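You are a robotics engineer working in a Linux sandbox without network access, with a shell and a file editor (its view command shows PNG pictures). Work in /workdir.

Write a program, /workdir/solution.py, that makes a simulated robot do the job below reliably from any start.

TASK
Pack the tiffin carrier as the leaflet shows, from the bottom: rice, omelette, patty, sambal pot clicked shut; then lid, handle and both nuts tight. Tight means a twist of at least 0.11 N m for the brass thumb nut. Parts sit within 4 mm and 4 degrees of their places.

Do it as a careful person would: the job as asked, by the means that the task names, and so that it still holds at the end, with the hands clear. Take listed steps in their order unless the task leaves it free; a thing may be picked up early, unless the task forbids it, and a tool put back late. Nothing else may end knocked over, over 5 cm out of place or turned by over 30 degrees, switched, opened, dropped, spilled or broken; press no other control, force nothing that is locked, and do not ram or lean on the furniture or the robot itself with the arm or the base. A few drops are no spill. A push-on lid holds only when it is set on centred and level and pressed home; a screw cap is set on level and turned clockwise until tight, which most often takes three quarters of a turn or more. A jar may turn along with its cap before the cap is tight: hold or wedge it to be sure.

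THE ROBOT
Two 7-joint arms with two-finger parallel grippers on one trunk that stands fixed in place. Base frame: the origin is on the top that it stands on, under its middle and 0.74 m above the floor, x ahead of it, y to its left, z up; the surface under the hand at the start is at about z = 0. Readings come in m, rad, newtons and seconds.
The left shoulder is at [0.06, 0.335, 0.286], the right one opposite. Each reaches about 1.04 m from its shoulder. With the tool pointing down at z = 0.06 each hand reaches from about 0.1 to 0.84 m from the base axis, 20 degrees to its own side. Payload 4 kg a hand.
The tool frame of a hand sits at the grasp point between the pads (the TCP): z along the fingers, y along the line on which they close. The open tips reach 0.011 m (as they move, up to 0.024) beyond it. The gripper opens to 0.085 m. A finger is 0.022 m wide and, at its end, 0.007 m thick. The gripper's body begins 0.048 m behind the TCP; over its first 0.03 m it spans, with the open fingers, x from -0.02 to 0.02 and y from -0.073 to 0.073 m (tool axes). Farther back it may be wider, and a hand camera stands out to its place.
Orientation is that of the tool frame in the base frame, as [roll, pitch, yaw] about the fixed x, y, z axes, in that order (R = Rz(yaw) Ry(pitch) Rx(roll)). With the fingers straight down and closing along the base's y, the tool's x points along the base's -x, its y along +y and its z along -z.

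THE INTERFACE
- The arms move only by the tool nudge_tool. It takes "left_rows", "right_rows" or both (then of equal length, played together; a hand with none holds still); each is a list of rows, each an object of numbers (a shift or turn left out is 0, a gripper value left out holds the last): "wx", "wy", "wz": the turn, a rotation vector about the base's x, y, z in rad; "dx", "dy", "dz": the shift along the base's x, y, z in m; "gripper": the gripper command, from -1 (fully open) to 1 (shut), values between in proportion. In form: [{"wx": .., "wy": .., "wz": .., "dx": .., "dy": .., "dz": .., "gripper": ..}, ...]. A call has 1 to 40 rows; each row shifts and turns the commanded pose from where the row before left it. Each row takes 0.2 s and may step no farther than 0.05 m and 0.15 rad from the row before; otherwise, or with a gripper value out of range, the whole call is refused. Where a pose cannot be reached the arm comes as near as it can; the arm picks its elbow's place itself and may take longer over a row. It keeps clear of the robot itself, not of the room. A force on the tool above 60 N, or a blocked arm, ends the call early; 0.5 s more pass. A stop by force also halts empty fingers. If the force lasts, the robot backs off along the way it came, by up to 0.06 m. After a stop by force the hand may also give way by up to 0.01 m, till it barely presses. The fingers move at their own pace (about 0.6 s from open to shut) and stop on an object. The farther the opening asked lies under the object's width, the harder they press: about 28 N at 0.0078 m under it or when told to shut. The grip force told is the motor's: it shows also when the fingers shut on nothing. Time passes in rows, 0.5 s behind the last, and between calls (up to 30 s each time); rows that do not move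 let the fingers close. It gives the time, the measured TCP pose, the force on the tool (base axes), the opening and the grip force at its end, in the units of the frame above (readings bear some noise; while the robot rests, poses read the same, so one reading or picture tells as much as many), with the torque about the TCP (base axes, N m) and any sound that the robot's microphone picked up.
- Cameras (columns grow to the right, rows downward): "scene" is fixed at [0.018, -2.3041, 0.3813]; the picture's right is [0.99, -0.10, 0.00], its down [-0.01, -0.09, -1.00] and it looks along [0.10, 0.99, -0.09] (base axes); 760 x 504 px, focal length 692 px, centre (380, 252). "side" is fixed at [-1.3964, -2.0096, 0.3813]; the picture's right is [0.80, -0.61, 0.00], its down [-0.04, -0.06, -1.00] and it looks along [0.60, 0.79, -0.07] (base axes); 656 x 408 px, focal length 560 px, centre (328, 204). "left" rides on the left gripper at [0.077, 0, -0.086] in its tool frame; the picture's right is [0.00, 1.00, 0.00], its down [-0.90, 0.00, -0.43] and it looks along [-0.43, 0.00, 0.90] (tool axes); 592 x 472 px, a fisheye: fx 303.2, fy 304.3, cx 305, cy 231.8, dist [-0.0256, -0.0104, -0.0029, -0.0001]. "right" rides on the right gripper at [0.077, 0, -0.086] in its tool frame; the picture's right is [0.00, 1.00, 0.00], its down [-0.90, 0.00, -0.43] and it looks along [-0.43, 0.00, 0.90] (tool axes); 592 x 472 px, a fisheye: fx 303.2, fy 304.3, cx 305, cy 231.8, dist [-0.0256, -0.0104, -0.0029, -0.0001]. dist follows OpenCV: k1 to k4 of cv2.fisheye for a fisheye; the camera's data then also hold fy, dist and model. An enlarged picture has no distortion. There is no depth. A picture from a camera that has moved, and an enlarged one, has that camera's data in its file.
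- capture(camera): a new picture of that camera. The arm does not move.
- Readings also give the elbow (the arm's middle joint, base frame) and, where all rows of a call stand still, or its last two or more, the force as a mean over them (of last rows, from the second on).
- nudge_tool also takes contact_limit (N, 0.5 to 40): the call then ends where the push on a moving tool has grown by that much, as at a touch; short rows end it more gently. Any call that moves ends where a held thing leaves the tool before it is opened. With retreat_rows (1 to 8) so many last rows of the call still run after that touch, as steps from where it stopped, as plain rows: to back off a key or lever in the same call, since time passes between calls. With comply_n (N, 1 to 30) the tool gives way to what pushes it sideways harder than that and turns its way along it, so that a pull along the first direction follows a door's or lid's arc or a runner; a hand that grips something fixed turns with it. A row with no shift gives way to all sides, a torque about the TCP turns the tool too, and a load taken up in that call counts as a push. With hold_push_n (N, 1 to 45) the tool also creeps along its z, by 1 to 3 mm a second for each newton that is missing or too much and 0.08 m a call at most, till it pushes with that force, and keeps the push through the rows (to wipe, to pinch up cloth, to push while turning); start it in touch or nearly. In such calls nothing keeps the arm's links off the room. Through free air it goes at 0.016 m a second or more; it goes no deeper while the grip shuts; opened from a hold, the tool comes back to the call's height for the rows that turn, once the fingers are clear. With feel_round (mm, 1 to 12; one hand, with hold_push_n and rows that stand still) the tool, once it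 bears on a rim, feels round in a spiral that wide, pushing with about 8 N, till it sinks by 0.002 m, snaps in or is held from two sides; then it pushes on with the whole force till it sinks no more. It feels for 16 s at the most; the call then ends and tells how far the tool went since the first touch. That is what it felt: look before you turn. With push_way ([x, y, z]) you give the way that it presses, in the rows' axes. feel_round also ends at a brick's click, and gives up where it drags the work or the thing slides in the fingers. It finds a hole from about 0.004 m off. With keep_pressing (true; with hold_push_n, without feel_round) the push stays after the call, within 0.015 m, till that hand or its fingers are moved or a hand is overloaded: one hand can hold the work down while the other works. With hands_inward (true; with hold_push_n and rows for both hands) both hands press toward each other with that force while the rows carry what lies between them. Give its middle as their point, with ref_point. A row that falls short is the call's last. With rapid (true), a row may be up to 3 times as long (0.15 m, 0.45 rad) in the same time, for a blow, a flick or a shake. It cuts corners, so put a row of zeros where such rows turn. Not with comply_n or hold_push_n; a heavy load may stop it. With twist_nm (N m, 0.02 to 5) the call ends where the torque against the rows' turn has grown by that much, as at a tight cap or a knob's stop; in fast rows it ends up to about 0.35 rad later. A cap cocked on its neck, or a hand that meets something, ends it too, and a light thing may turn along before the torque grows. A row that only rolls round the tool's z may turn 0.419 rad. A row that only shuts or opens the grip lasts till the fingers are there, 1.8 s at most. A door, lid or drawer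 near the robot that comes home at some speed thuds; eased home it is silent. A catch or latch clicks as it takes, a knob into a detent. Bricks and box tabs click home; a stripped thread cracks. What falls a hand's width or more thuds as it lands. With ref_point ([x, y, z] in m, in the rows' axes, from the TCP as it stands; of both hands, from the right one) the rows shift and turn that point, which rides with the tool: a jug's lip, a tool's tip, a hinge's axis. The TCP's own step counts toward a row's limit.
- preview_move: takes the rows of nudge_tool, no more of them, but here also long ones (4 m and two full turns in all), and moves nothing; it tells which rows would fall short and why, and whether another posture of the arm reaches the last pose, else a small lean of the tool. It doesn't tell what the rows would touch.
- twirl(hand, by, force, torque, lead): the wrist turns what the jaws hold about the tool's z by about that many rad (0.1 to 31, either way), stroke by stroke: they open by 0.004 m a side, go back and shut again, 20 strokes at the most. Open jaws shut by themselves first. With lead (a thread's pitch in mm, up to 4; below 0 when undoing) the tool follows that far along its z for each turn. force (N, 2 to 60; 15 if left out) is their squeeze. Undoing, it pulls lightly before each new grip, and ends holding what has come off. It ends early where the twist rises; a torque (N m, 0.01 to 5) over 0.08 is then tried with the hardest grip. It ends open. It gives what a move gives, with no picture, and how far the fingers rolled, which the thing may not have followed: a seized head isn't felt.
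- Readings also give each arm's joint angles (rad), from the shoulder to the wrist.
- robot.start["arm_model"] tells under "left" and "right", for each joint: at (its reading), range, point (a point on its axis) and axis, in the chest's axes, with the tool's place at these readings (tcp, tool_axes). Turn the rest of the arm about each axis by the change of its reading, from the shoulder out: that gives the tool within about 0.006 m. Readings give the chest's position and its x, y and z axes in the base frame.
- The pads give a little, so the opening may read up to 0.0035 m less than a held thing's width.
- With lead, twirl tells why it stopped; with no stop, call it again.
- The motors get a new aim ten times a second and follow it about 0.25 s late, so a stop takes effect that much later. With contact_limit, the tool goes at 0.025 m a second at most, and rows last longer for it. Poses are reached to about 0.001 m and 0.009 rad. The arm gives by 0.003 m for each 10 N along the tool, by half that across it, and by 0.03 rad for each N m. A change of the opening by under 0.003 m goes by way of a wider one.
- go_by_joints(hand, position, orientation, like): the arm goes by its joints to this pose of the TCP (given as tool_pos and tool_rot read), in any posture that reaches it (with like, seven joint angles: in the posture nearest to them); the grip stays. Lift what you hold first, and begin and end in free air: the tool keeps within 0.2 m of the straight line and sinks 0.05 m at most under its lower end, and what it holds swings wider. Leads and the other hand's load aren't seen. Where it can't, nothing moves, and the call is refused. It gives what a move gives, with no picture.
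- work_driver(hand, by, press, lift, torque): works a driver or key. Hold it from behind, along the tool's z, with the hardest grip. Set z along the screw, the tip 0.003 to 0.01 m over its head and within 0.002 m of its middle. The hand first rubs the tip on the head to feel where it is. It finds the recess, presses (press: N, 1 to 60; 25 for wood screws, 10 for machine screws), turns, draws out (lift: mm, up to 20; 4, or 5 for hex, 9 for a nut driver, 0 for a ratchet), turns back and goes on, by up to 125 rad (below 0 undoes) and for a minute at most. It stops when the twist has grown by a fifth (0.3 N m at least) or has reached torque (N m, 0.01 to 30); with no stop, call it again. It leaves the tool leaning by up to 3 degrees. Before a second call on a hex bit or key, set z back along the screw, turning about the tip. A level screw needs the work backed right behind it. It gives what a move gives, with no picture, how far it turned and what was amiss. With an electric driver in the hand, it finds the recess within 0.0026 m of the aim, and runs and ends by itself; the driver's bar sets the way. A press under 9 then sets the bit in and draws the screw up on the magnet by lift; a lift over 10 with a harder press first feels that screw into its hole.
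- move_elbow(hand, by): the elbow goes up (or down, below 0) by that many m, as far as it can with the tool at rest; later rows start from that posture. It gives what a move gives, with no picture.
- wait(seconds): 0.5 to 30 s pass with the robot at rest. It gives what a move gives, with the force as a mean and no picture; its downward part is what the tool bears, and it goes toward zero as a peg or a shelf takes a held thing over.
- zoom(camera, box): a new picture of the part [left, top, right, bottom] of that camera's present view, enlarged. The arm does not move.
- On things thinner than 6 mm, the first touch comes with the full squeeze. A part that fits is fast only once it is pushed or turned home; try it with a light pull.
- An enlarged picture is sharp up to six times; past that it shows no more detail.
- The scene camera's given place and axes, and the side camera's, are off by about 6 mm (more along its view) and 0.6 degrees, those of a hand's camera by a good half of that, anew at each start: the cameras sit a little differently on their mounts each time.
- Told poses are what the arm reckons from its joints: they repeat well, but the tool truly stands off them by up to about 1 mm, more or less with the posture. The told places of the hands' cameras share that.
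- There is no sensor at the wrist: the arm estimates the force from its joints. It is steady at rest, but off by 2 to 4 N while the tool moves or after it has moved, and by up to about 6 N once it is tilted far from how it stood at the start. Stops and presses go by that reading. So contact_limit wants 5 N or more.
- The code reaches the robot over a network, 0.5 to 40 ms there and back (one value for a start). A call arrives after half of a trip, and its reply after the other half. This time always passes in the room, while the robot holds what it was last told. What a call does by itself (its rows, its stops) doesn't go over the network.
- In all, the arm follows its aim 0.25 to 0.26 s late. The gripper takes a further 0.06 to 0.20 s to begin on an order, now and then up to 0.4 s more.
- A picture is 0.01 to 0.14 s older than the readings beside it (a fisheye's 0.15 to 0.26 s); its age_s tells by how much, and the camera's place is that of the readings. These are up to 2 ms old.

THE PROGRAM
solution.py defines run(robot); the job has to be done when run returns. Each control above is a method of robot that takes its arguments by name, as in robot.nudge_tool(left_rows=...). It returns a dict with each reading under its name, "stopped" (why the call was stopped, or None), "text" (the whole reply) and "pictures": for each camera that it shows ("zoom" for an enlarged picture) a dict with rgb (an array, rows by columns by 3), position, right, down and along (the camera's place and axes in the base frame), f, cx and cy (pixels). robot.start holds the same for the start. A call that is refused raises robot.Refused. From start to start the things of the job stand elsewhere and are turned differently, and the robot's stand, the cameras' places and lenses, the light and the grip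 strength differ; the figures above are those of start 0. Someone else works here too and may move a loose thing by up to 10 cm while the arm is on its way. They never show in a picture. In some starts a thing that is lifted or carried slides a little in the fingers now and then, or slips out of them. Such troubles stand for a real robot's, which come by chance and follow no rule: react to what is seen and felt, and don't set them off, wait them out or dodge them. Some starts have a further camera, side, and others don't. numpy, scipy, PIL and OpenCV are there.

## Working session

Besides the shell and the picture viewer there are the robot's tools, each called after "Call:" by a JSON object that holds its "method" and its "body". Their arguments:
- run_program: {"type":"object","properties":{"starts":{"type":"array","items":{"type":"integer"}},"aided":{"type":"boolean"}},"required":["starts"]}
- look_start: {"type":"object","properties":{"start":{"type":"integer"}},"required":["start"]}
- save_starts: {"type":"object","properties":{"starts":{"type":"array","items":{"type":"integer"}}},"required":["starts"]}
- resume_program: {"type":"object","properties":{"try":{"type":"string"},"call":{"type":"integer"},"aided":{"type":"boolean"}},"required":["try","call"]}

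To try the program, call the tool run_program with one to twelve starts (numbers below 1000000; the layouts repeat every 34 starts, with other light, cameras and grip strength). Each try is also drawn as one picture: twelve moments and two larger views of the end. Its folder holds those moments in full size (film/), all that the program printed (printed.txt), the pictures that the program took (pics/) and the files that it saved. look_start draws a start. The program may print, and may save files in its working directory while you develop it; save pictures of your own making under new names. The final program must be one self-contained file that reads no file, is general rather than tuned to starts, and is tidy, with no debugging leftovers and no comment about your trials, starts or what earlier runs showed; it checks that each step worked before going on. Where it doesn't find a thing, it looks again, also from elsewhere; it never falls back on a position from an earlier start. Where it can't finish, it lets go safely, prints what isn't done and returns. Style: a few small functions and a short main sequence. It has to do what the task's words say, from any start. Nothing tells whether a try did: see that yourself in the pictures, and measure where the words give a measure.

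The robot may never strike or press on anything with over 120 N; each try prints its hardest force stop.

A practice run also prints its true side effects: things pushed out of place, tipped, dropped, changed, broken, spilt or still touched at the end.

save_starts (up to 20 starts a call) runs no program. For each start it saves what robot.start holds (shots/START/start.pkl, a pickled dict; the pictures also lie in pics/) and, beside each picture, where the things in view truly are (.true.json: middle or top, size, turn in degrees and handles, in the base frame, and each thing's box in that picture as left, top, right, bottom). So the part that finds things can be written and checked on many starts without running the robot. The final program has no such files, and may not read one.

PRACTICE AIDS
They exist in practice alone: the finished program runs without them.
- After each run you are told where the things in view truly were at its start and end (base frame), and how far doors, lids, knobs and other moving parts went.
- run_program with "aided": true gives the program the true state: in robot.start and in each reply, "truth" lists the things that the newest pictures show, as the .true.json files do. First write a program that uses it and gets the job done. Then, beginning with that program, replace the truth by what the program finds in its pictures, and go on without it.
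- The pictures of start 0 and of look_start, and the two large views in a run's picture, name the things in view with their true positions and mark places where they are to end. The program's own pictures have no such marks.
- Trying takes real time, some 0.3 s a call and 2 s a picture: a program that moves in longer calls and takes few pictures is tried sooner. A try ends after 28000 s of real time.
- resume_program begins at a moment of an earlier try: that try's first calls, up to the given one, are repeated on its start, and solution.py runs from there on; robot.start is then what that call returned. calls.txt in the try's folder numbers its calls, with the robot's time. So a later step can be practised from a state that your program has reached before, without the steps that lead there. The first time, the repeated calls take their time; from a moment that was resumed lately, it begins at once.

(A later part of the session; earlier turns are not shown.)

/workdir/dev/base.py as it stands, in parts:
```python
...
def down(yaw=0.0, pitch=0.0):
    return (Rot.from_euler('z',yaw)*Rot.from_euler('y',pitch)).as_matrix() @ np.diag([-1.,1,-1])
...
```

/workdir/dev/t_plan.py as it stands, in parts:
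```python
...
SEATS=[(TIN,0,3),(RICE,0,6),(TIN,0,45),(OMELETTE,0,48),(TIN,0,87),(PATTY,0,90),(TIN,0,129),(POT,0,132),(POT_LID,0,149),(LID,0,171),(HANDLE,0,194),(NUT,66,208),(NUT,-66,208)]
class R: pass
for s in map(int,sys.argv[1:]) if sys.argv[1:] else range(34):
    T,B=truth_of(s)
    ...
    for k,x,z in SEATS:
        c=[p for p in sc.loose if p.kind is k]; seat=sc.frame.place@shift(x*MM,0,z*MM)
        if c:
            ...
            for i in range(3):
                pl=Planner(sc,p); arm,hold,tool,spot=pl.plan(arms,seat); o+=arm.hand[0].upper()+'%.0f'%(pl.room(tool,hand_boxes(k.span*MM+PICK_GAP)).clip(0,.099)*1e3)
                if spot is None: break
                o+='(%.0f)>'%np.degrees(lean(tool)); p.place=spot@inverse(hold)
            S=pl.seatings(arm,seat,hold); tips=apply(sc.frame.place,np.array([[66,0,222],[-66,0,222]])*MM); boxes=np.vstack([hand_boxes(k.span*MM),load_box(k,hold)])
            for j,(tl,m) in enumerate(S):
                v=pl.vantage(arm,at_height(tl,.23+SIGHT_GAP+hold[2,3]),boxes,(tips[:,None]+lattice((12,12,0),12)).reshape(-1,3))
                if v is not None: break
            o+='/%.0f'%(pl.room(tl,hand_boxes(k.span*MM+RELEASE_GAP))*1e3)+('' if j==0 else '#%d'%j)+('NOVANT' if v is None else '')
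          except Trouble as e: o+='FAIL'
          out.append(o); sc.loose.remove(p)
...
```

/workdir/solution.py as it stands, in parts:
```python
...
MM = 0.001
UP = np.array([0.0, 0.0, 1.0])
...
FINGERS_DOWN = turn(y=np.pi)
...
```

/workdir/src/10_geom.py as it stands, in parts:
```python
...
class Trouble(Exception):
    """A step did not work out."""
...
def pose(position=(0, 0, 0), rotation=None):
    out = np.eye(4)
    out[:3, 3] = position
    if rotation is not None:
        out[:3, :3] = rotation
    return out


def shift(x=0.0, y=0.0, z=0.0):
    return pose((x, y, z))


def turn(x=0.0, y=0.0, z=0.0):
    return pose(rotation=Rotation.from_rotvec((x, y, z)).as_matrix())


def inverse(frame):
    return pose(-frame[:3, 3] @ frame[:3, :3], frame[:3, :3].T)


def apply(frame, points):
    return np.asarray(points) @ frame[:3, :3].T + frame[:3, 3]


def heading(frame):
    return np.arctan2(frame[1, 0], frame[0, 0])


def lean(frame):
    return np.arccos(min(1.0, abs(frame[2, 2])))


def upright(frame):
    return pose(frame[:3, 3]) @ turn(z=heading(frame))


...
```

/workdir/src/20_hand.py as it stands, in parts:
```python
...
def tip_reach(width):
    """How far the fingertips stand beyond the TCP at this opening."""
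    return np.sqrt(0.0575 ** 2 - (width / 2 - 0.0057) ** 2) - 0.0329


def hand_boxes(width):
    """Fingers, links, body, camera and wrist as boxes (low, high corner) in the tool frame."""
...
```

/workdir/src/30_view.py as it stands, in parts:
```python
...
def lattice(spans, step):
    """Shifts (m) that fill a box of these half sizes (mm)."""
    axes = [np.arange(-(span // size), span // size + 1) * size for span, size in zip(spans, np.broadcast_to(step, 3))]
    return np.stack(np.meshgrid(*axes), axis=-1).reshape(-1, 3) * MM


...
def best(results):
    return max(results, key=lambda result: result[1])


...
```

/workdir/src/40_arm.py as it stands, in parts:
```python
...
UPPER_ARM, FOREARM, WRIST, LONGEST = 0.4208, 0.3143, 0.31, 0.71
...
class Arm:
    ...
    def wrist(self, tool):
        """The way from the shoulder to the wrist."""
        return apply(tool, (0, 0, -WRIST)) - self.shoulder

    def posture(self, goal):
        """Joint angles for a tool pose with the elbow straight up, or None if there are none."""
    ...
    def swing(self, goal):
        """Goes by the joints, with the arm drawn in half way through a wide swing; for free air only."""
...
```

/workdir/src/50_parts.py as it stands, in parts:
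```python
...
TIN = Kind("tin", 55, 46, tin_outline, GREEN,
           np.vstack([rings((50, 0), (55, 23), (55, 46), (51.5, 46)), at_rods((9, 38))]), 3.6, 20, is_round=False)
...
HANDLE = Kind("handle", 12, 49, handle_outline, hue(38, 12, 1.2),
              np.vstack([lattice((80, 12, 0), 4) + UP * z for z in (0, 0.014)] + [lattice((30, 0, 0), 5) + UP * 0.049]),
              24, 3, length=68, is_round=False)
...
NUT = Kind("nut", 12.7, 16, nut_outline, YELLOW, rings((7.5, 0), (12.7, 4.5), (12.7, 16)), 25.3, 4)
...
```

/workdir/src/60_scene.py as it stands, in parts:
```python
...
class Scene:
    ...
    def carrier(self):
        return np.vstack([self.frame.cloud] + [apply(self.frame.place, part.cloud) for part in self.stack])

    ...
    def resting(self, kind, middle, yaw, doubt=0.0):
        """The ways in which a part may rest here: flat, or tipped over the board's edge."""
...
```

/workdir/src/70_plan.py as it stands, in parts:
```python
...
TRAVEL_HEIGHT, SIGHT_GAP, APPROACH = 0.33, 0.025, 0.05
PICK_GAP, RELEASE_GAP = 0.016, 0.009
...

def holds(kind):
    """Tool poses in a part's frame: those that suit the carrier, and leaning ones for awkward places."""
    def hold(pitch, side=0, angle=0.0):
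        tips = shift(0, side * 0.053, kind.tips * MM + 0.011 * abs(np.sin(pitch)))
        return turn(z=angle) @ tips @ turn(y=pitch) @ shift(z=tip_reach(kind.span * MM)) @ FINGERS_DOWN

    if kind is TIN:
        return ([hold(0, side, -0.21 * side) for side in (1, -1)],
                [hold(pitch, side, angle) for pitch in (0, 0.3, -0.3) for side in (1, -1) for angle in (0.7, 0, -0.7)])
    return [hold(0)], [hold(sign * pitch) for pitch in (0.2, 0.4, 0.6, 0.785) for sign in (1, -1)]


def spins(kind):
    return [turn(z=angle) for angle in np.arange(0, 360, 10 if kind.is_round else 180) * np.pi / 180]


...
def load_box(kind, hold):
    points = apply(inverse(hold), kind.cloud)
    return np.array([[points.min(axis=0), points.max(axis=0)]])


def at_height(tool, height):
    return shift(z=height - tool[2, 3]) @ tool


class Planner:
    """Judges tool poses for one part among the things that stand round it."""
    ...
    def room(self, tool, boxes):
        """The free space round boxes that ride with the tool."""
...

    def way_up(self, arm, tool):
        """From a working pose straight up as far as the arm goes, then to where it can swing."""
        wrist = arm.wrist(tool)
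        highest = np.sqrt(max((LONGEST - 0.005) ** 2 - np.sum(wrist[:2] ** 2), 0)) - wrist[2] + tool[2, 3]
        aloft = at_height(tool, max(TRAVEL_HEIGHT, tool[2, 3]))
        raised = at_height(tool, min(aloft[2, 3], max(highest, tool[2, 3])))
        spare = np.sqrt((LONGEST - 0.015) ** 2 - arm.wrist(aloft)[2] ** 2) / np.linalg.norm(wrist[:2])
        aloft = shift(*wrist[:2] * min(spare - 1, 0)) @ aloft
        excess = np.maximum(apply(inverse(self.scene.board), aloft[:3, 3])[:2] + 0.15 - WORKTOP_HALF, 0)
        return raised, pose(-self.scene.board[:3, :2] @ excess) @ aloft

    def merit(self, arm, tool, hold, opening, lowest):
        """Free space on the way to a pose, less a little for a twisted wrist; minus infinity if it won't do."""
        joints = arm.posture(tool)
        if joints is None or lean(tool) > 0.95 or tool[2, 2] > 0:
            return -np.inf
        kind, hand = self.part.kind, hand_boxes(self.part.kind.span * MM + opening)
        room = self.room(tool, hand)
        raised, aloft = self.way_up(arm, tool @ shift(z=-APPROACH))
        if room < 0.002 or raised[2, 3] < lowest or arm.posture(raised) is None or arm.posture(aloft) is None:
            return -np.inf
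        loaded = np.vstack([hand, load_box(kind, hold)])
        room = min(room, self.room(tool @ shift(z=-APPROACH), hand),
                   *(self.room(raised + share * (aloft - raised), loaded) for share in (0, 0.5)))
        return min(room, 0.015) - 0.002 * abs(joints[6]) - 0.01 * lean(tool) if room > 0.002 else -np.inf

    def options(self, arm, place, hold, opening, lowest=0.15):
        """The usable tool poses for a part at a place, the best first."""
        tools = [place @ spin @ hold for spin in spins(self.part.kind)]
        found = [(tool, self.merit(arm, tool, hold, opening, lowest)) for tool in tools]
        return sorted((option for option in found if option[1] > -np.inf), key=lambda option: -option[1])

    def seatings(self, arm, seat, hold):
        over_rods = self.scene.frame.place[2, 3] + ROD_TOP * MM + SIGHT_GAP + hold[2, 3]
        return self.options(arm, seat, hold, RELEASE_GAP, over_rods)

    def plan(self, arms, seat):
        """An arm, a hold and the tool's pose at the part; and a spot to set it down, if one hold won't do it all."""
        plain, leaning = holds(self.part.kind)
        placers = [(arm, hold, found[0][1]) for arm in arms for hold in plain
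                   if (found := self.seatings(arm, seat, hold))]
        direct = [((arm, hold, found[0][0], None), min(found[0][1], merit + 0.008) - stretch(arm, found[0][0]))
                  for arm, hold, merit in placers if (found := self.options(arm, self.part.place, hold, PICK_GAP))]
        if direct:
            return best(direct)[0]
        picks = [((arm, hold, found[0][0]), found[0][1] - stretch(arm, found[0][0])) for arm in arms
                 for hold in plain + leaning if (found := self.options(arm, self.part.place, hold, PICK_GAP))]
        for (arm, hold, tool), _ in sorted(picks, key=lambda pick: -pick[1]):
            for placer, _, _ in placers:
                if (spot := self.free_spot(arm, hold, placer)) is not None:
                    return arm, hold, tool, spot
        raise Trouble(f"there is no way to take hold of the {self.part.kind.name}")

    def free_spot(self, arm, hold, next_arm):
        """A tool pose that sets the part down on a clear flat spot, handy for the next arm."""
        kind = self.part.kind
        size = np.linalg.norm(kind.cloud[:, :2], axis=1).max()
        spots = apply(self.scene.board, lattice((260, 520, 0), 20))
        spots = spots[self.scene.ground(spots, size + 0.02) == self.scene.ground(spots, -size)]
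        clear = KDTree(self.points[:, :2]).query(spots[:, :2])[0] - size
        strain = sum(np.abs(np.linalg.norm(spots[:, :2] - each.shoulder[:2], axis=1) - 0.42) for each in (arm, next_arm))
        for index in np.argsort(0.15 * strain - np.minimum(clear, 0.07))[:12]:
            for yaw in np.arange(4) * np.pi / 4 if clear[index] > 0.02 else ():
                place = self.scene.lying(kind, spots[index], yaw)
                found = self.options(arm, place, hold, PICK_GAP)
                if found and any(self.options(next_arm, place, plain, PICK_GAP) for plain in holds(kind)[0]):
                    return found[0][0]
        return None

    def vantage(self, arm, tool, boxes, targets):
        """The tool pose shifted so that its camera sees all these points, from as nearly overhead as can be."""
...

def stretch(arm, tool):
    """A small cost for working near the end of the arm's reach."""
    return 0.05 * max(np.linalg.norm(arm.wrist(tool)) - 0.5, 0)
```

```bash
cd /workdir; python - <<'E'
s=open('src/70_plan.py').read()
a=s.index('def holds('); b=s.index('def spins')
s=s[:a]+'''def hold_on(kind, pitch=0.0, along=0.0, side=0, angle=0.0):
    """A tool pose in a part's frame, leaning about the line on which the fingers close."""
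    tips = shift(along, side * 0.053, kind.tips * MM + 0.011 * abs(np.sin(pitch)))
    return turn(z=angle) @ tips @ turn(y=pitch) @ shift(z=tip_reach(kind.span * MM)) @ FINGERS_DOWN


def plain_holds(kind):
    """Holds that suit the carrier. A tin is pinched by its wall, a little away from the ear on the camera's side."""
    return [hold_on(kind, side=side, angle=-0.21 * side) for side in ((1, -1) if kind is TIN else (0,))]


def odd_holds(kind, place):
    """Holds for a part in an awkward place, each with the hold that stands in for it when setting the part down."""
    if kind is NUT and lean(place) > 1.0:
        deep = shift(z=tip_reach(kind.span * MM) - 0.004) @ FINGERS_DOWN
        return [(shift(z=0.01) @ turn(y=sign * pitch) @ deep, hold_on(kind, sign * np.pi / 4))
                for pitch in (0.8, 1.0, 1.2) for sign in (1, -1)]
    pitches = (0, 0.2, -0.2, 0.4, -0.4, 0.6, -0.6, 0.78, -0.78)
    if kind is TIN:
        holds = [hold_on(kind, pitch, 0, side, angle)
                 for pitch in pitches[:5] for side in (1, -1) for angle in (0.7, 0, -0.7)]
    else:
        alongs = (0, 0.045, -0.045) if kind is HANDLE else (0,)
        holds = [hold_on(kind, pitch, along) for pitch in pitches for along in alongs]
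    return list(zip(holds, holds))


'''+s[b:]
a=s.index('    def plan('); b=s.index('    def free_spot')
s=s[:a]+'''    def picks(self, arm, hold):
        return [(tool, merit - 0.05 * max(np.linalg.norm(arm.wrist(tool)) - 0.5, 0))
                for tool, merit in self.options(arm, self.part.place, hold, PICK_GAP)[:1]]

    def plan(self, arms, seat):
        """An arm, a hold and the tool's pose at the part; and a spot to set it down, if one hold won't do it all."""
        kind = self.part.kind
        placers = [(arm, hold, merit) for arm in arms for hold in plain_holds(kind)
                   for _, merit in self.seatings(arm, seat, hold)[:1]]
        direct = [((arm, hold, tool, None), min(merit, seating + 0.008))
                  for arm, hold, seating in placers for tool, merit in self.picks(arm, hold)]
        relayed = [] if direct else [((arm, hold, tool, stand_in), merit)
                                     for hold, stand_in in odd_holds(kind, self.part.place)
                                     for arm in arms for tool, merit in self.picks(arm, hold)]
        if direct:
            return best(direct)[0]
        for (arm, hold, tool, stand_in), _ in sorted(relayed, key=lambda option: -option[1]):
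            for placer, _, _ in sorted(placers, key=lambda option: option[0] is not arm):
                if (spot := self.free_spot(arm, stand_in, placer)) is not None:
                    return arm, hold, tool, spot
        raise Trouble(f"there is no way to take hold of the {kind.name}")

'''+s[b:]
s=s.replace("for plain in holds(kind)[0]):","for plain in plain_holds(kind)):")
s=s[:s.index('\n\ndef stretch')]
open('src/70_plan.py','w').write(s)
s=open('dev/t_plan.py').read()
s=s.replace("p.place=spot@inverse(hold)","p.place=sc.resting(k,apply(spot@inverse(hold),UP*.005),heading(spot@inverse(hold)))[0]")
s=s.replace("""v=pl.vantage(arm,at_height(tl,.23+SIGHT_GAP+hold[2,3]),boxes,(tips[:,None]+lattice((12,12,0),12)).reshape(-1,3))""","""v=[pl.vantage(arm,at_height(tl,.23+SIGHT_GAP+hold[2,3]),boxes,tp+lattice((14,14,0),14)) for tp in tips]; OFF.extend(np.linalg.norm(((w@arm.mount)[:3,3]-tp)[:2]) for w,tp in zip(v,tips) if w is not None); v=None if any(w is None for w in v) else v""")
s=s.replace("class R: pass","class R: pass\nOFF=[]")+"print(np.percentile(OFF,[50,80,90,95,99,100]))\n"
open('dev/t_plan.py','w').write(s)
E
(python dev/t_plan.py $(seq 0 16) > /tmp/p1.txt 2>&1 & python dev/t_plan.py $(seq 17 33) > /tmp/p2.txt 2>&1; wait); cat /tmp/p1.txt /tmp/p2.txt | awk '{print $1,$2,$3,$5,$7,$9,$(NF-2),$(NF-1),$NF}'; grep -c -E "FAIL|NOVANT|#" /tmp/p?.txt
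```

```text
0 6s tin:L44(23)>L39/14 tin:L43/16 tin:R45/16 tin:L84/16 han:L27/4 nut:L23(22)>L19/7 nut:L33/7
1 5s tin:L60(11)>L95/14 tin:L27/16 tin:L77/16 tin:L82/16 han:L27/4 nut:L33/5 nut:R33/7
2 6s tin:R46/14 tin:L82/16 tin:L64/16 tin:R39/16 han:L15(11)>L27/4 nut:L24/7 nut:R33/7
3 5s tin:R15/14 tin:L19/16 tin:L65/16 tin:R16/16 han:L11/4 nut:R33(23)>R33/7 nut:R33/7
4 4s tin:R24/14 tin:L37/16 tin:L56/16 tin:R45/16 han:L27/4 nut:R33/5 nut:R33/5
5 6s tin:L18/14 tin:L39/16 tin:L65/16 tin:R26/16 han:R15(11)>R27/4 nut:R33/5 nut:R31/5
6 5s tin:R47/14 tin:L32/16 tin:L93/16 tin:R56/16 han:L22/4 nut:L33/7 nut:R33/7
7 4s tin:R42/3 tin:L15/16 tin:L18/16 tin:R12/16 han:R27/4 nut:R33/7 nut:R28/7
8 4s tin:R42/14 tin:L40/16 tin:R13/16 tin:R22/16 han:L27/4 nut:R33/7 nut:R33/7
9 6s tin:L18/14 tin:L40/16 tin:L29/16 tin:R17/16 han:L4/4 nut:L21/7 nut:FAIL
10 8s tin:L24/14 tin:L38/16 tin:R18/16 tin:R26/16 han:R25/4 nut:R33(11)>R33/7 nut:R33/7
11 4s tin:L90/14 tin:R79/16 tin:L24/16 tin:R91/16 han:R27/4 nut:R33/5 nut:R33/7
12 4s tin:L24(11)>L87/14 tin:L42/16 tin:R18/16 tin:R43/16 han:L23(23)>R27/4 nut:L33/7 nut:L33/5
13 5s tin:R40/14 tin:L63/16 tin:L30/16 tin:R29/16 han:L27/4 nut:L22/7 nut:R16/7
14 4s tin:L16/14 tin:L49/16 tin:L41/16 tin:R49/16 han:L27/4 nut:L23/7 nut:R33/7
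15 5s tin:R18/14 tin:R78/16 tin:R92(11)>L39/16 tin:R45/16 han:R24/4 nut:R22(23)>R33/5 nut:R33/7
[0. 0.02 0.03 0.04   0.03 0.04 0.07]
17 6s tin:L18/14 tin:L41/16 tin:R82(12)>R99/16 tin:R24/16 han:R27/4 nut:R33(11)>R33/7 nut:R33/7
18 7s tin:R97/14 tin:L78/16 tin:R15(23)>L24/16 tin:R44/16 han:R27/4 nut:R33/7 nut:R17/5
19 6s tin:L23/14 tin:L25/16 tin:L50/16 tin:R41/16 han:L27/4 nut:L33/7 nut:R33/7
20 6s tin:R45/14 tin:L71/16 tin:L67/16 tin:R33/16 han:R27/4 nut:R33/7 nut:R19/7
21 5s tin:R50/14 tin:L69/16 tin:L74/16 tin:R37/16 han:L27/4 nut:R33/7 nut:R15/7
22 4s tin:L65(11)>L88/14 tin:L39/16 tin:L63/16 tin:R47/16NOVANT han:R8(23)>L27/4 nut:L33/7 nut:L33/7
23 6s tin:L20/14 tin:L70/16 tin:L43/16 tin:R49/16 han:R27/4 nut:R32(34)>R33/7 nut:R33/7
24 5s tin:R50/14 tin:L34/16 tin:L48/16 tin:R56/16 han:R27/4 nut:L33/7 nut:R33(11)>R33/7
25 4s tin:L81(11)>L95/14 tin:L55/16 tin:R61/16 tin:R29/16 han:L11/4 nut:R31/7 nut:R33/7
26 6s tin:R52/14 tin:L33/16 tin:L36/16 tin:R41/16 han:L27/4 nut:R33(23)>R33/7 nut:R33/7
27 5s tin:L18/14 tin:L19/16 tin:L70/16 tin:R24/16 han:L10/4 nut:L33/7 nut:L33/7
28 6s tin:L24/14 tin:L25/16 tin:R18/16 tin:R40/16 han:R19/4 nut:R33(11)>R33/7 nut:R33/7
29 5s tin:R42/14 tin:L76/16 tin:L19/16 tin:R44/16 han:L27/4 nut:L18/7 nut:R33/7
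30 5s tin:R87/14 tin:L43/16 tin:R18/16 tin:R40/16 han:R15(11)>R27/4 nut:R33/7 nut:FAIL
31 4s tin:R18/14 tin:L98/16 tin:R77/16 tin:R46/16 han:L4/4 nut:L27/7 nut:R33/7
32 5s tin:R18/14 tin:L52/16 tin:R22(23)>L39/16 tin:R19/16 han:R11/4 nut:R33/7 nut:R33/7
33 4s tin:R63/14 tin:L57/16 tin:R18/16 tin:R28/16 han:L11/4 nut:R8/7 nut:R33/7
[0. 0.02 0.03 0.06   0.04 0.06 0.07]
/tmp/p1.txt:1
/tmp/p2.txt:2
```

```bash
cd /workdir; cat > /tmp/a.py <<'E'
src=open('dev/t_plan.py').read().split("    out=[]")[0]
exec(src+'''
    if s in (9,30):
      p=max([p for p in sc.loose if p.kind is NUT],key=lambda p:lean(p.place)); sc.loose=[p]; pl=Planner(sc,p); print(p.place,apply(inverse(B),p.middle))
      for hold,si in odd_holds(NUT,p.place):
        tool=min([p.place@sp@hold for sp in spins(NUT)],key=lambda t:t[2,2]); hb=hand_boxes(.041)
        print('  ',round(np.degrees(lean(tool))),[a.posture(tool) is not None for a in arms],np.array([pl.room(tool,hb[i:i+1]) for i in range(12)])*1e3,pl.room(tool@shift(z=-.05),hb),pl.merit(arms[1],tool,hold,PICK_GAP,.15))
    else:
      print(s,sc.frame.place[:3,3],np.degrees(heading(sc.frame.place))); p=[p for p in sc.loose if p.kind is TIN][0]; sc.loose=[p]; pl=Planner(sc,p)
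      for a in arms:
        for hold in plain_holds(TIN):
          for sp in spins(TIN):
            tool=sc.frame.place@shift(z=.003)@sp@hold; hb=hand_boxes(.0126); q=a.posture(tool); print(a.hand,tool[:2,3],q is not None and q[6].round(1),np.linalg.norm(a.wrist(tool)).round(2),pl.room(tool,hb).round(3),pl.merit(a,tool,hold,RELEASE_GAP,.3))
''')
E
python /tmp/a.py 9 30 7 22
```

```text
[[-0.   -0.    1.    0.5 ]
 [ 1.   -0.07  0.   -0.39]
 [ 0.07  1.    0.    0.01]
 [ 0.    0.    0.    1.  ]] [ 0.17 -0.4   0.01]
   44 [False, True] [  7.97  56.82 143.43 139.13  28.06  79.21 143.43 139.13 105.92 -51.86  25.59  12.06] -0.08669768420874607 -inf
   44 [False, False] [ 28.06  79.21 143.43 139.13   7.97  56.82 143.43 139.13 105.92 -51.86 117.41  89.54] -0.08669768420874596 -inf
   33 [False, True] [ 16.42  69.15 153.04 147.99  36.51  91.54 153.04 147.99 122.24  -4.69  37.69  32.91] -0.03170423937931038 -inf
   33 [False, False] [ 36.51  91.54 153.04 147.99  16.42  69.15 153.04 147.99 122.24  -4.69 145.4  123.79] -0.03170423937931038 -inf
   22 [False, True] [ 26.79  81.2  164.67 159.08  46.88 103.59 164.67 159.08 141.81  50.8   56.43  60.58] 0.032685989666438715 -inf
   22 [False, False] [ 46.88 103.59 164.67 159.08  26.79  81.2  164.67 159.08 141.81  50.8  175.73 161.24] 0.032685989666438715 -inf
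[[ 0.   -0.    1.    0.51]
 [ 1.    0.05  0.   -0.36]
 [-0.05  1.    0.    0.01]
 [ 0.    0.    0.    1.  ]] [ 0.18 -0.27  0.01]
   44 [False, True] [ 25.94  77.14  96.71  96.71  10.86  43.29  35.82  12.67  10.07 -58.86  18.59   5.06] -0.09369768420874597 -inf
   44 [False, False] [ 10.86  43.29  35.82  12.67  25.94  77.14  96.71  96.71  10.07 -58.86  58.9   23.65] -0.09369768420874597 -inf
   33 [False, True] [ 34.4   89.49  96.68  96.68  19.32  43.34  35.76  12.5   10.07 -11.69  30.69  25.91] -0.03870423937931038 -inf
   33 [False, False] [ 19.32  43.34  35.76  12.5   34.4   89.49  96.68  96.68  10.07 -11.69  69.5   42.52] -0.03870423937931038 -inf
   21 [False, True] [44.78 98.24 97.34 96.81 29.7  46.58 37.51 13.37 13.41 34.34 49.43 23.37] 0.014385287515544232 -inf
   21 [False, False] [29.7  46.58 37.51 13.37 44.78 98.24 97.34 96.81 13.41 34.34 86.28 72.66] 0.014385287515544305 -inf
7 [ 0.16 -0.06  0.01] -126.0
left [ 0.2 -0.1] -2.0 0.46 0.014 0.010256846888338281
left [ 0.13 -0.02] 1.0 0.37 0.002 1.0017923500409715e-05
left [ 0.11 -0.04] -2.6 0.39 0.003 -0.0021182837738604604
left [ 0.21 -0.08] 0.8 0.45 0.014 0.0127602148684562
right [ 0.2 -0.1] -0.3 0.28 0.014 0.013648700427090404
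right [ 0.13 -0.02] 2.5 0.33 0.002 -0.002985227306554064
right [ 0.11 -0.04] -0.2 0.31 0.003 0.0025819545373923433
right [ 0.21 -0.08] False 0.31 0.014 -inf
22 [0.34 0.24 0.01] -165.0
left [0.34 0.19] -0.5 0.33 0.014 0.013201366588935838
left [0.34 0.29] 2.9 0.29 0.014 0.008391404356200154
left [0.31 0.29] -0.7 0.27 0.014 0.012958370355801416
left [0.36 0.19] 2.2 0.34 0.014 0.009806827348913704
right [0.34 0.19] -1.0 0.6 0.014 0.012197394142169896
right [0.34 0.29] 2.0 0.69 0.014 -inf
right [0.31 0.29] -0.7 0.68 0.014 -inf
right [0.36 0.19] 2.6 0.61 0.014 0.009166211075651735
```

```bash
cd /workdir; python - <<'E'
s=open('src/70_plan.py').read()
a=s.index('    def way_up('); b=s.index('    def merit(')
s=s[:a]+'''    def aloft(self, arm, tool):
        """A pose over this one from which the arm can swing: within reach and away from the walls."""
        lifted = at_height(tool, max(TRAVEL_HEIGHT, tool[2, 3]))
        for spot in (lifted, upright(lifted @ FINGERS_DOWN) @ FINGERS_DOWN):
            wrist = arm.wrist(spot)
            spare = np.sqrt((LONGEST - 0.015) ** 2 - wrist[2] ** 2) / np.linalg.norm(wrist[:2]) - 1
            spot = shift(*wrist[:2] * min(spare, 0)) @ spot
            excess = np.maximum(apply(inverse(self.scene.board), spot[:3, 3])[:2] + 0.15 - WORKTOP_HALF, 0)
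            spot = pose(-self.scene.board[:3, :2] @ excess) @ spot
            if arm.posture(spot) is not None:
                break
        return spot

    def way_up(self, arm, tool):
        """From a working pose straight up as far as the arm goes, then to where it can swing."""
        steps = (at_height(tool, height) for height in np.arange(TRAVEL_HEIGHT, tool[2, 3], -0.015))
        return next((step for step in steps if arm.posture(step) is not None), tool), self.aloft(arm, tool)

'''+s[b:]
s=s.replace(" or arm.posture(raised) is None or arm.posture(aloft) is None:"," or arm.posture(aloft) is None:")
a=s.index('    def seatings('); b=s.index('    def picks(')
s=s[:a]+'''    def seating(self, arm, seat, hold, rod_tips):
        """The best tool pose for the part's seat, the poses from which to sight the rods first, and its merit."""
        height = rod_tips[0][2] + SIGHT_GAP + hold[2, 3]
        boxes = np.vstack([hand_boxes(self.part.kind.span * MM), load_box(self.part.kind, hold)])
        for tool, merit in self.options(arm, seat, hold, RELEASE_GAP, height)[:5]:
            sights = [self.vantage(arm, at_height(tool, height), boxes, tip + lattice((14, 14, 0), 14))
                      for tip in rod_tips]
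            if all(sight is not None for sight in sights):
                return tool, sights, merit
        return None

'''+s[b:]
s=s.replace("def plan(self, arms, seat):","def plan(self, arms, seat, rod_tips):")
s=s.replace('''[(arm, hold, merit) for arm in arms for hold in plain_holds(kind)
                   for _, merit in self.seatings(arm, seat, hold)[:1]]''','''[(arm, hold, found[2]) for arm in arms for hold in plain_holds(kind)
                   if (found := self.seating(arm, seat, hold, rod_tips))]''')
s=s.replace('''        relayed = [] if direct else [((arm, hold, tool, stand_in), merit)
                                     for hold, stand_in in odd_holds(kind, self.part.place)
                                     for arm in arms for tool, merit in self.picks(arm, hold)]
        if direct:
            return best(direct)[0]
''','''        if direct:
            return best(direct)[0]
        relayed = [((arm, hold, tool, stand_in), merit) for hold, stand_in in odd_holds(kind, self.part.place)
                   for arm in arms for tool, merit in self.picks(arm, hold)]
''')
open('src/70_plan.py','w').write(s)
s=open('dev/t_plan.py').read()
s=s.replace("pl.plan(arms,seat)","pl.plan(arms,seat,tips)").replace("seat=sc.frame.place@shift(x*MM,0,z*MM)","seat=sc.frame.place@shift(x*MM,0,z*MM); tips=apply(sc.frame.place,np.array([[66,0,222],[-66,0,222]] if not x else [[x,0,222]])*MM)")
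a=s.index("            S=pl.seatings"); b=s.index("          except Trouble")
s=s[:a]+"            tl,v,m=pl.seating(arm,seat,hold,tips); OFF.extend(np.linalg.norm(((w@arm.mount)[:3,3]-tp)[:2]) for w,tp in zip(v,tips)); o+='/%.0f'%(pl.room(tl,hand_boxes(k.span*MM+RELEASE_GAP))*1e3)\n"+s[b:]
open('dev/t_plan.py','w').write(s)
E
(python dev/t_plan.py $(seq 0 16) > /tmp/p1.txt 2>&1 & python dev/t_plan.py $(seq 17 33) > /tmp/p2.txt 2>&1; wait); cat /tmp/p1.txt /tmp/p2.txt | grep -E "FAIL|^(7|9|22|30|\[)|rror"; cut -d' ' -f2 /tmp/p?.txt | xargs
```

```text
7 7s tin:R42/3 ric:L20/4 tin:L15/16 ome:L67(9)>L39/4 tin:L18/16 pat:L18/4 tin:R12/16 sam:R50/3 pot:R35/6 lid:L99/17 han:R27/4 nut:R33/7 nut:R28/7
9 11s tin:L18/14 ric:L51(32)>L37/4 tin:L40/16 ome:L60(11)>L57/4 tin:L29/16 pat:R48(31)>R49/4 tin:R17/16 sam:L16/3 pot:R42(23)>R35/6 lid:L99/17 han:L4/4 nut:L21/7 nut:R21(22)>R33/7
[0.   0.02 0.03 0.03 0.04 0.07]
22 8s tin:L65(11)>L88/14 ric:L42(11)>L19/4 tin:L39/16 ome:L61/4 tin:L63/16 pat:L31/4 tin:L31/16 sam:R41/3 pot:R35/6 lid:L99/17 han:R8(23)>L27/4 nut:L33/7 nut:L33/7
30 9s tin:R87/14 ric:R61/4 tin:L43/16 ome:L68(16)>L61/4 tin:R18/16 pat:L18/4 tin:R40/16 sam:R50/3 pot:R35(11)>L21/6 lid:L99/17 han:R15(11)>R27/4 nut:R33/7 nut:R19(22)>R33/7
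[0.   0.02 0.03 0.04 0.06 0.07]
7s 5s 6s 6s 6s 9s 8s 7s 6s 11s 9s 6s 7s 7s 6s 7s 8s 6s 6s 9s 7s 8s 8s 7s 7s 7s 5s 6s 9s 9s 7s 7s 6s
```

```bash
cd /workdir; ls; ls src dev runs; wc -l src/*; cat src/10_geom.py src/20_hand.py src/30_view.py
```

```text
__pycache__
dev
pics
runs
shots
solution.py
src
start0
dev:
a.png
b.png
ba.py
base.py
build.sh
cal.pkl
colors.py
ex1.py
ex2.py
ex3.py
ex4.py
ex5.py
ex6.py
fing.py
geo1.py
geo2.py
harness.py
layouts.py
m0.png
m1.png
m2.png
mont.py
padfit.py
plan.py
plan0.png
plan1.png
plan2.png
reach.py
t_find.py
t_plan.py

runs:
003_start0
004_start13
004_start19
004_start4
005_start27
006_start13
006_start8
007_start13
007_start8
008_start0
008_start11
008_start15
008_start17
008_start18
008_start2
008_start21
008_start26
008_start30
008_start33
008_start7
008_start9

src:
10_geom.py
20_hand.py
30_view.py
40_arm.py
50_parts.py
60_scene.py
70_plan.py
   74 src/10_geom.py
   24 src/20_hand.py
  221 src/30_view.py
  126 src/40_arm.py
  127 src/50_parts.py
  162 src/60_scene.py
  169 src/70_plan.py
  903 total
from dataclasses import dataclass, replace
from functools import cached_property
from typing import Callable

import cv2
import numpy as np
from scipy.ndimage import gaussian_filter1d
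from scipy.optimize import linear_sum_assignment
from scipy.spatial import KDTree
from scipy.spatial.transform import Rotation

MM = 0.001
UP = np.array([0.0, 0.0, 1.0])
HANDS = ("left", "right")


class Trouble(Exception):
    """A step did not work out."""


# ---------------------------------------------------------------- poses (4 x 4)

def unit(v):
    return v / (np.linalg.norm(v, axis=-1, keepdims=True) + 1e-12)


def pose(position=(0, 0, 0), rotation=None):
    out = np.eye(4)
    out[:3, 3] = position
    if rotation is not None:
        out[:3, :3] = rotation
    return out


def shift(x=0.0, y=0.0, z=0.0):
    return pose((x, y, z))


def turn(x=0.0, y=0.0, z=0.0):
    return pose(rotation=Rotation.from_rotvec((x, y, z)).as_matrix())


def inverse(frame):
    return pose(-frame[:3, 3] @ frame[:3, :3], frame[:3, :3].T)


def apply(frame, points):
    return np.asarray(points) @ frame[:3, :3].T + frame[:3, 3]


def heading(frame):
    return np.arctan2(frame[1, 0], frame[0, 0])


def lean(frame):
    return np.arccos(min(1.0, abs(frame[2, 2])))


def upright(frame):
    return pose(frame[:3, 3]) @ turn(z=heading(frame))


def gap(a, b):
    """Level distance between two poses."""
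    return np.linalg.norm(a[:2, 3] - b[:2, 3])


def difference(goal, start):
    """Shift and rotation vector from one pose to another, in base axes."""
    spin = Rotation.from_matrix(goal[:3, :3] @ start[:3, :3].T).as_rotvec()
    return np.r_[goal[:3, 3] - start[:3, 3], spin]


FINGERS_DOWN = turn(y=np.pi)


# ---------------------------------------------------------------- the hand's shape

OPEN = 0.0852


def tip_reach(width):
    """How far the fingertips stand beyond the TCP at this opening."""
    return np.sqrt(0.0575 ** 2 - (width / 2 - 0.0057) ** 2) - 0.0329


def hand_boxes(width):
    """Fingers, links, body, camera and wrist as boxes (low, high corner) in the tool frame."""
    half, tip = width / 2 / MM, tip_reach(width) / MM
    span = max(half + 32, 64)
    finger = [(11, half + 7, tip), (8, half + 12.5, tip - 9), (14, half + 20, tip - 39), (20, span, tip - 44)]
    boxes = [[(-x, half, tip - 75), (x, y, z)] for x, y, z in finger]
    boxes += [[(-x, -y, tip - 75), (x, -half, z)] for x, y, z in finger]
    boxes += [[(-20, -span, -100), (20, span, -46)],
              [(-36, -36, -310), (36, 36, -72)],
              [(30, -13, -135), (98, 13, -86)],
              [(30, -46, -175), (78, 46, -136)]]
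    return np.array(boxes) * MM


# ---------------------------------------------------------------- pictures and edge fitting

def to_pixels(lens, camera, points):
    """Pixel coordinates of base-frame points, for a fisheye or an enlarged picture."""
    x, y, z = np.moveaxis(apply(inverse(camera), points), -1, 0)
    if "dist" in lens:
        radius = np.hypot(x, y) + 1e-9
        angle = np.arctan2(radius, z)
        scale = angle * np.polyval([*lens["dist"][::-1], 1], angle ** 2) / radius
    else:
        scale = 1 / np.maximum(z, 1e-3)
    return np.stack([lens["cx"] + lens["f"] * x * scale,
                     lens["cy"] + lens.get("fy", lens["f"]) * y * scale], -1)


@dataclass
class View:
    """A picture of a hand's camera, with the boxes (tool frame) that block its sight."""
    picture: dict
    camera: np.ndarray
    tool: np.ndarray
    screens: np.ndarray

    @property
    def eye(self):
        return self.camera[:3, 3]

    @cached_property
    def tones(self):
        return np.log(self.picture["rgb"].astype(np.float32) + 12)

    def colours(self, points):
        """Logarithms of the colours at these points."""
        pixels = (to_pixels(self.picture, self.camera, points) - 0.5).astype(np.float32)
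        found = cv2.remap(self.tones, pixels.reshape(len(points), -1, 2), None, cv2.INTER_LINEAR,
                          borderMode=cv2.BORDER_REPLICATE)
        return found.reshape(*pixels.shape[:-1], 3)

    def shows(self, points):
        """Which points are inside the picture and not hidden by the hand."""
        pixels = to_pixels(self.picture, self.camera, points)
        size = np.array(self.picture["rgb"].shape[1::-1])
        seen = np.all((pixels > 3) & (pixels < size - 3), axis=-1)
        if "dist" in self.picture:
            seen &= unit(points - self.eye) @ self.camera[:3, 2] > 0.56
        eye = apply(inverse(self.tool), self.eye)
        ray = apply(inverse(self.tool), points[seen]) - eye + 1e-9
        clear = np.ones(len(ray), bool)
        for low, high in self.screens:
            near, far = (low - 0.7 * MM - eye) / ray, (high + 0.7 * MM - eye) / ray
            enter, leave = np.minimum(near, far).max(-1), np.maximum(near, far).min(-1)
            clear &= (enter > leave) | (enter > 1) | (leave < 0)
        seen[seen] = clear
        return seen

    def smoothed(self, point, size):
        """The view without the detail under this size at a point."""
        pixels = int(size * self.picture["f"] / np.linalg.norm(point - self.eye)) | 1
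        return replace(self, picture=dict(self.picture, rgb=cv2.medianBlur(self.picture["rgb"], pixels)))


# An outline is a function of the eye's place that returns rows of visible edge points:
# x, y, z, the edge's direction, and how far the surface bulges out to its right. All in mm.

def line(start, end, count, bulge=0.0):
    points = np.linspace(start, end, count)
    return np.c_[points, np.tile(unit(points[-1] - points[0]), (count, 1)), np.full(count, bulge)]


def circle(radius, z, count, x=0.0, bulge=0.0):
    angle = np.arange(count) * 2 * np.pi / count
    cos, sin, zero = np.cos(angle), np.sin(angle), np.zeros(count)
    return np.c_[x + radius * cos, radius * sin, z + zero, -sin, cos, zero, bulge + zero]


def tube(edges):
    """Both sides of a wire that runs along these edge points."""
    return np.vstack([edges, edges * (1, 1, 1, -1, -1, -1, 1)])


def facing(eye, edges, slope):
    """Whether a face at a circle, its normal this many degrees above level, is turned to the eye."""
    outward = np.cross(edges[:, 3:6], UP)
    normal = outward * np.cos(np.radians(slope)) + UP * np.sin(np.radians(slope))
    return np.sum(normal * (eye - edges[:, :3]), axis=1) > 0


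def corner(eye, edges, low, high):
    """The part of a circle that shows as an edge, between faces of these two slopes."""
    below, above = facing(eye, edges, low), facing(eye, edges, high)
    edges[below & ~above, 3:6] *= -1
    return edges[(below ^ above) | (below & above & (edges[:, 6] == 0))]


def flanks(eye, radius, bottom, top, count, x=0.0):
    """The two outline lines of an upright cylinder."""
    distance = np.hypot(eye[0] - x, eye[1])
    if distance < 1.2 * radius:
        return np.zeros((0, 7))
    toward, half = np.arctan2(eye[1], eye[0] - x), np.arccos(radius / distance)
    rows = []
    for angle, ends in ((toward + half, (bottom, top)), (toward - half, (top, bottom))):
        foot = (x + radius * np.cos(angle), radius * np.sin(angle))
        rows.append(line((*foot, ends[0]), (*foot, ends[1]), count))
    return np.vstack(rows)


def drum(eye, radius, bottom, top, rounding=0.0):
    """The edges of a short cylinder."""
    upper = circle(radius - rounding, top - rounding, 48, bulge=rounding)
    lower = circle(radius - rounding, bottom + rounding, 48, bulge=rounding)
    return np.vstack([corner(eye, upper, 0, 90), corner(eye, lower, -90, 0),
                      flanks(eye, radius, bottom + rounding + 1, top - rounding - 1, 3)])


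def not_behind(eye, edges, radius, bottom, top):
    """Drops edge points that an upright cylinder round the origin hides."""
    along = edges[:, None, :3] + np.linspace(0.005, 0.7, 60)[:, None] * (eye - edges[:, None, :3])
    inside = (np.hypot(along[..., 0], along[..., 1]) < radius) & (along[..., 2] > bottom) & (along[..., 2] < top)
    return edges[~inside.any(axis=1)]


def edge_points(view, outline, place):
    """The visible points of an outline in the base frame, with their directions and normals."""
    edges = outline(apply(inverse(place), view.eye) / MM)
    points, along = apply(place, edges[:, :3] * MM), edges[:, 3:6] @ place[:3, :3].T
    normal = unit(np.cross(points - view.eye, along))
    points = points + edges[:, 6:] * MM * normal
    seen = view.shows(points)
    return points[seen], along[seen], normal[seen]


def edge_offsets(view, outline, place, reach):
    """Outline points, their normals, and the offset and strength of the nearest edge in the picture."""
    points, along, normal = edge_points(view, outline, place)
    if not len(points):
        return np.zeros((0, 8))
    pixel = np.linalg.norm(points - view.eye, axis=1).mean() / view.picture["f"]
    step = max(reach / 12, pixel / 2)
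    offsets = np.arange(-28, 29) * step
    grid = (points[:, None, None] + offsets[:, None, None] * normal[:, None, None]
            + np.array([-3, 0, 3])[:, None] * step * along[:, None, None])
    profile = view.colours(grid).mean(axis=2)
    slope = np.linalg.norm(gaussian_filter1d(profile, 1.6, axis=1, order=1, mode="nearest"), axis=2) * 4
    left, mid, right = slope[:, :-2], slope[:, 1:-1], slope[:, 2:]
    merit = np.sqrt(mid) * np.exp(-0.5 * (offsets[1:-1] / reach) ** 2) * ((mid >= left) & (mid > right))
    best = np.arange(len(points)), merit.argmax(axis=1)
    vertex = 0.5 * (left - right)[best] / np.minimum((left - 2 * mid + right)[best], -1e-9)
    offset = offsets[1:-1][best[1]] + step * np.clip(vertex, -1, 1)
    return np.c_[points, normal, offset, mid[best] ** 2 / (mid[best] ** 2 + 0.07 ** 2)]


def fit(views, outline, guess, slack, reaches):
    """Moves an outline onto the edges in the views; returns its pose and the share of it that is borne out.

    slack is how far the guess may be off (mm and degrees, own axes); reaches are the search widths in mm.
    """
    place, slack = guess, np.array(slack) * np.repeat([MM, np.pi / 180], 3) + 1e-7
    for reach in np.array(reaches) * MM:
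        found = np.vstack([edge_offsets(view, outline, place, reach) for view in views])
        if len(found) < 8:
            return guess, 0.0
        points, normal = apply(inverse(place), found[:, :3]), found[:, 3:6] @ place[:3, :3]
        offset, strength = found[:, 6], found[:, 7]
        jacobian, step = np.c_[normal, np.cross(points, normal)], np.zeros(6)
        prior = difference(inverse(place) @ guess, np.eye(4))
        for spread in np.array([1.0, 0.7, 0.5, 0.35, 0.25]) * reach:
            weight = strength / (1 + ((offset - jacobian @ step) / spread) ** 2) ** 2 / reach ** 2
            step = np.linalg.solve(jacobian.T * weight @ jacobian + np.diag(slack ** -2.0),
                                   jacobian.T * weight @ offset + prior / slack ** 2)
        place = place @ shift(*step[:3]) @ turn(*step[3:])
    return place, np.mean(strength * np.exp(-((offset - jacobian @ step) / (0.6 * reach)) ** 2))


def lattice(spans, step):
    """Shifts (m) that fill a box of these half sizes (mm)."""
    axes = [np.arange(-(span // size), span // size + 1) * size for span, size in zip(spans, np.broadcast_to(step, 3))]
    return np.stack(np.meshgrid(*axes), axis=-1).reshape(-1, 3) * MM


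def slide(views, outline, guess, shifts, blur):
    """For each shift of a guess, how well the outline then runs along edges rather than over texture."""
    match = [np.zeros((len(shifts), 1))]
    for view in views:
        points, along, normal = edge_points(view, outline, guess)
        if len(points):
            moved = points + shifts[:, None]
            across, lengthwise = (np.sum((view.colours(moved + step) - view.colours(moved - step)) ** 2, axis=2)
                                  for step in (blur * normal, blur * along))
            match.append(across / (across + 3 * lengthwise + 0.12 ** 2))
    return np.hstack(match).mean(axis=1)


def best(results):
    return max(results, key=lambda result: result[1])


def search(views, outline, guesses, shifts, slack, reaches, tries=4):
    """Slides each guess about, then fits the most promising distinct places."""
    reach = reaches[0] * MM
    match = np.array([slide(views, outline, guess, shifts, 0.6 * reach) for guess in guesses])
    results = []
    for _ in range(tries):
        which, where = np.unravel_index(match.argmax(), match.shape)
        results.append(fit(views, outline, pose(shifts[where]) @ guesses[which], slack, reaches))
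        match[which, np.linalg.norm(shifts - shifts[where], axis=1) < 3 * reach] = 0
    return best(results)


def pad_outline(eye):
    """The edges of both open finger pads in the tool frame."""
    rows = []
    for side in (1, -1):
        face, back, outer = side * 42.45, side * 44.03, side * 49.07
        rows += [line((10.9, back, -24), (10.9, back, 4), 10), line((10.9, outer, -24), (10.9, outer, -4), 10),
                 line((-10.9, face, -24), (-10.9, face, 4), 10), line((-7, face, 11.3), (7, face, 11.3), 6),
                 line((-9, face, -25.92), (9, face, -25.92), 6)]
        rows += [line((10.9, back + side, z), (10.9, outer - side, z), 6) for z in (-25.92, 8.04)]
    return np.vstack(rows)
```

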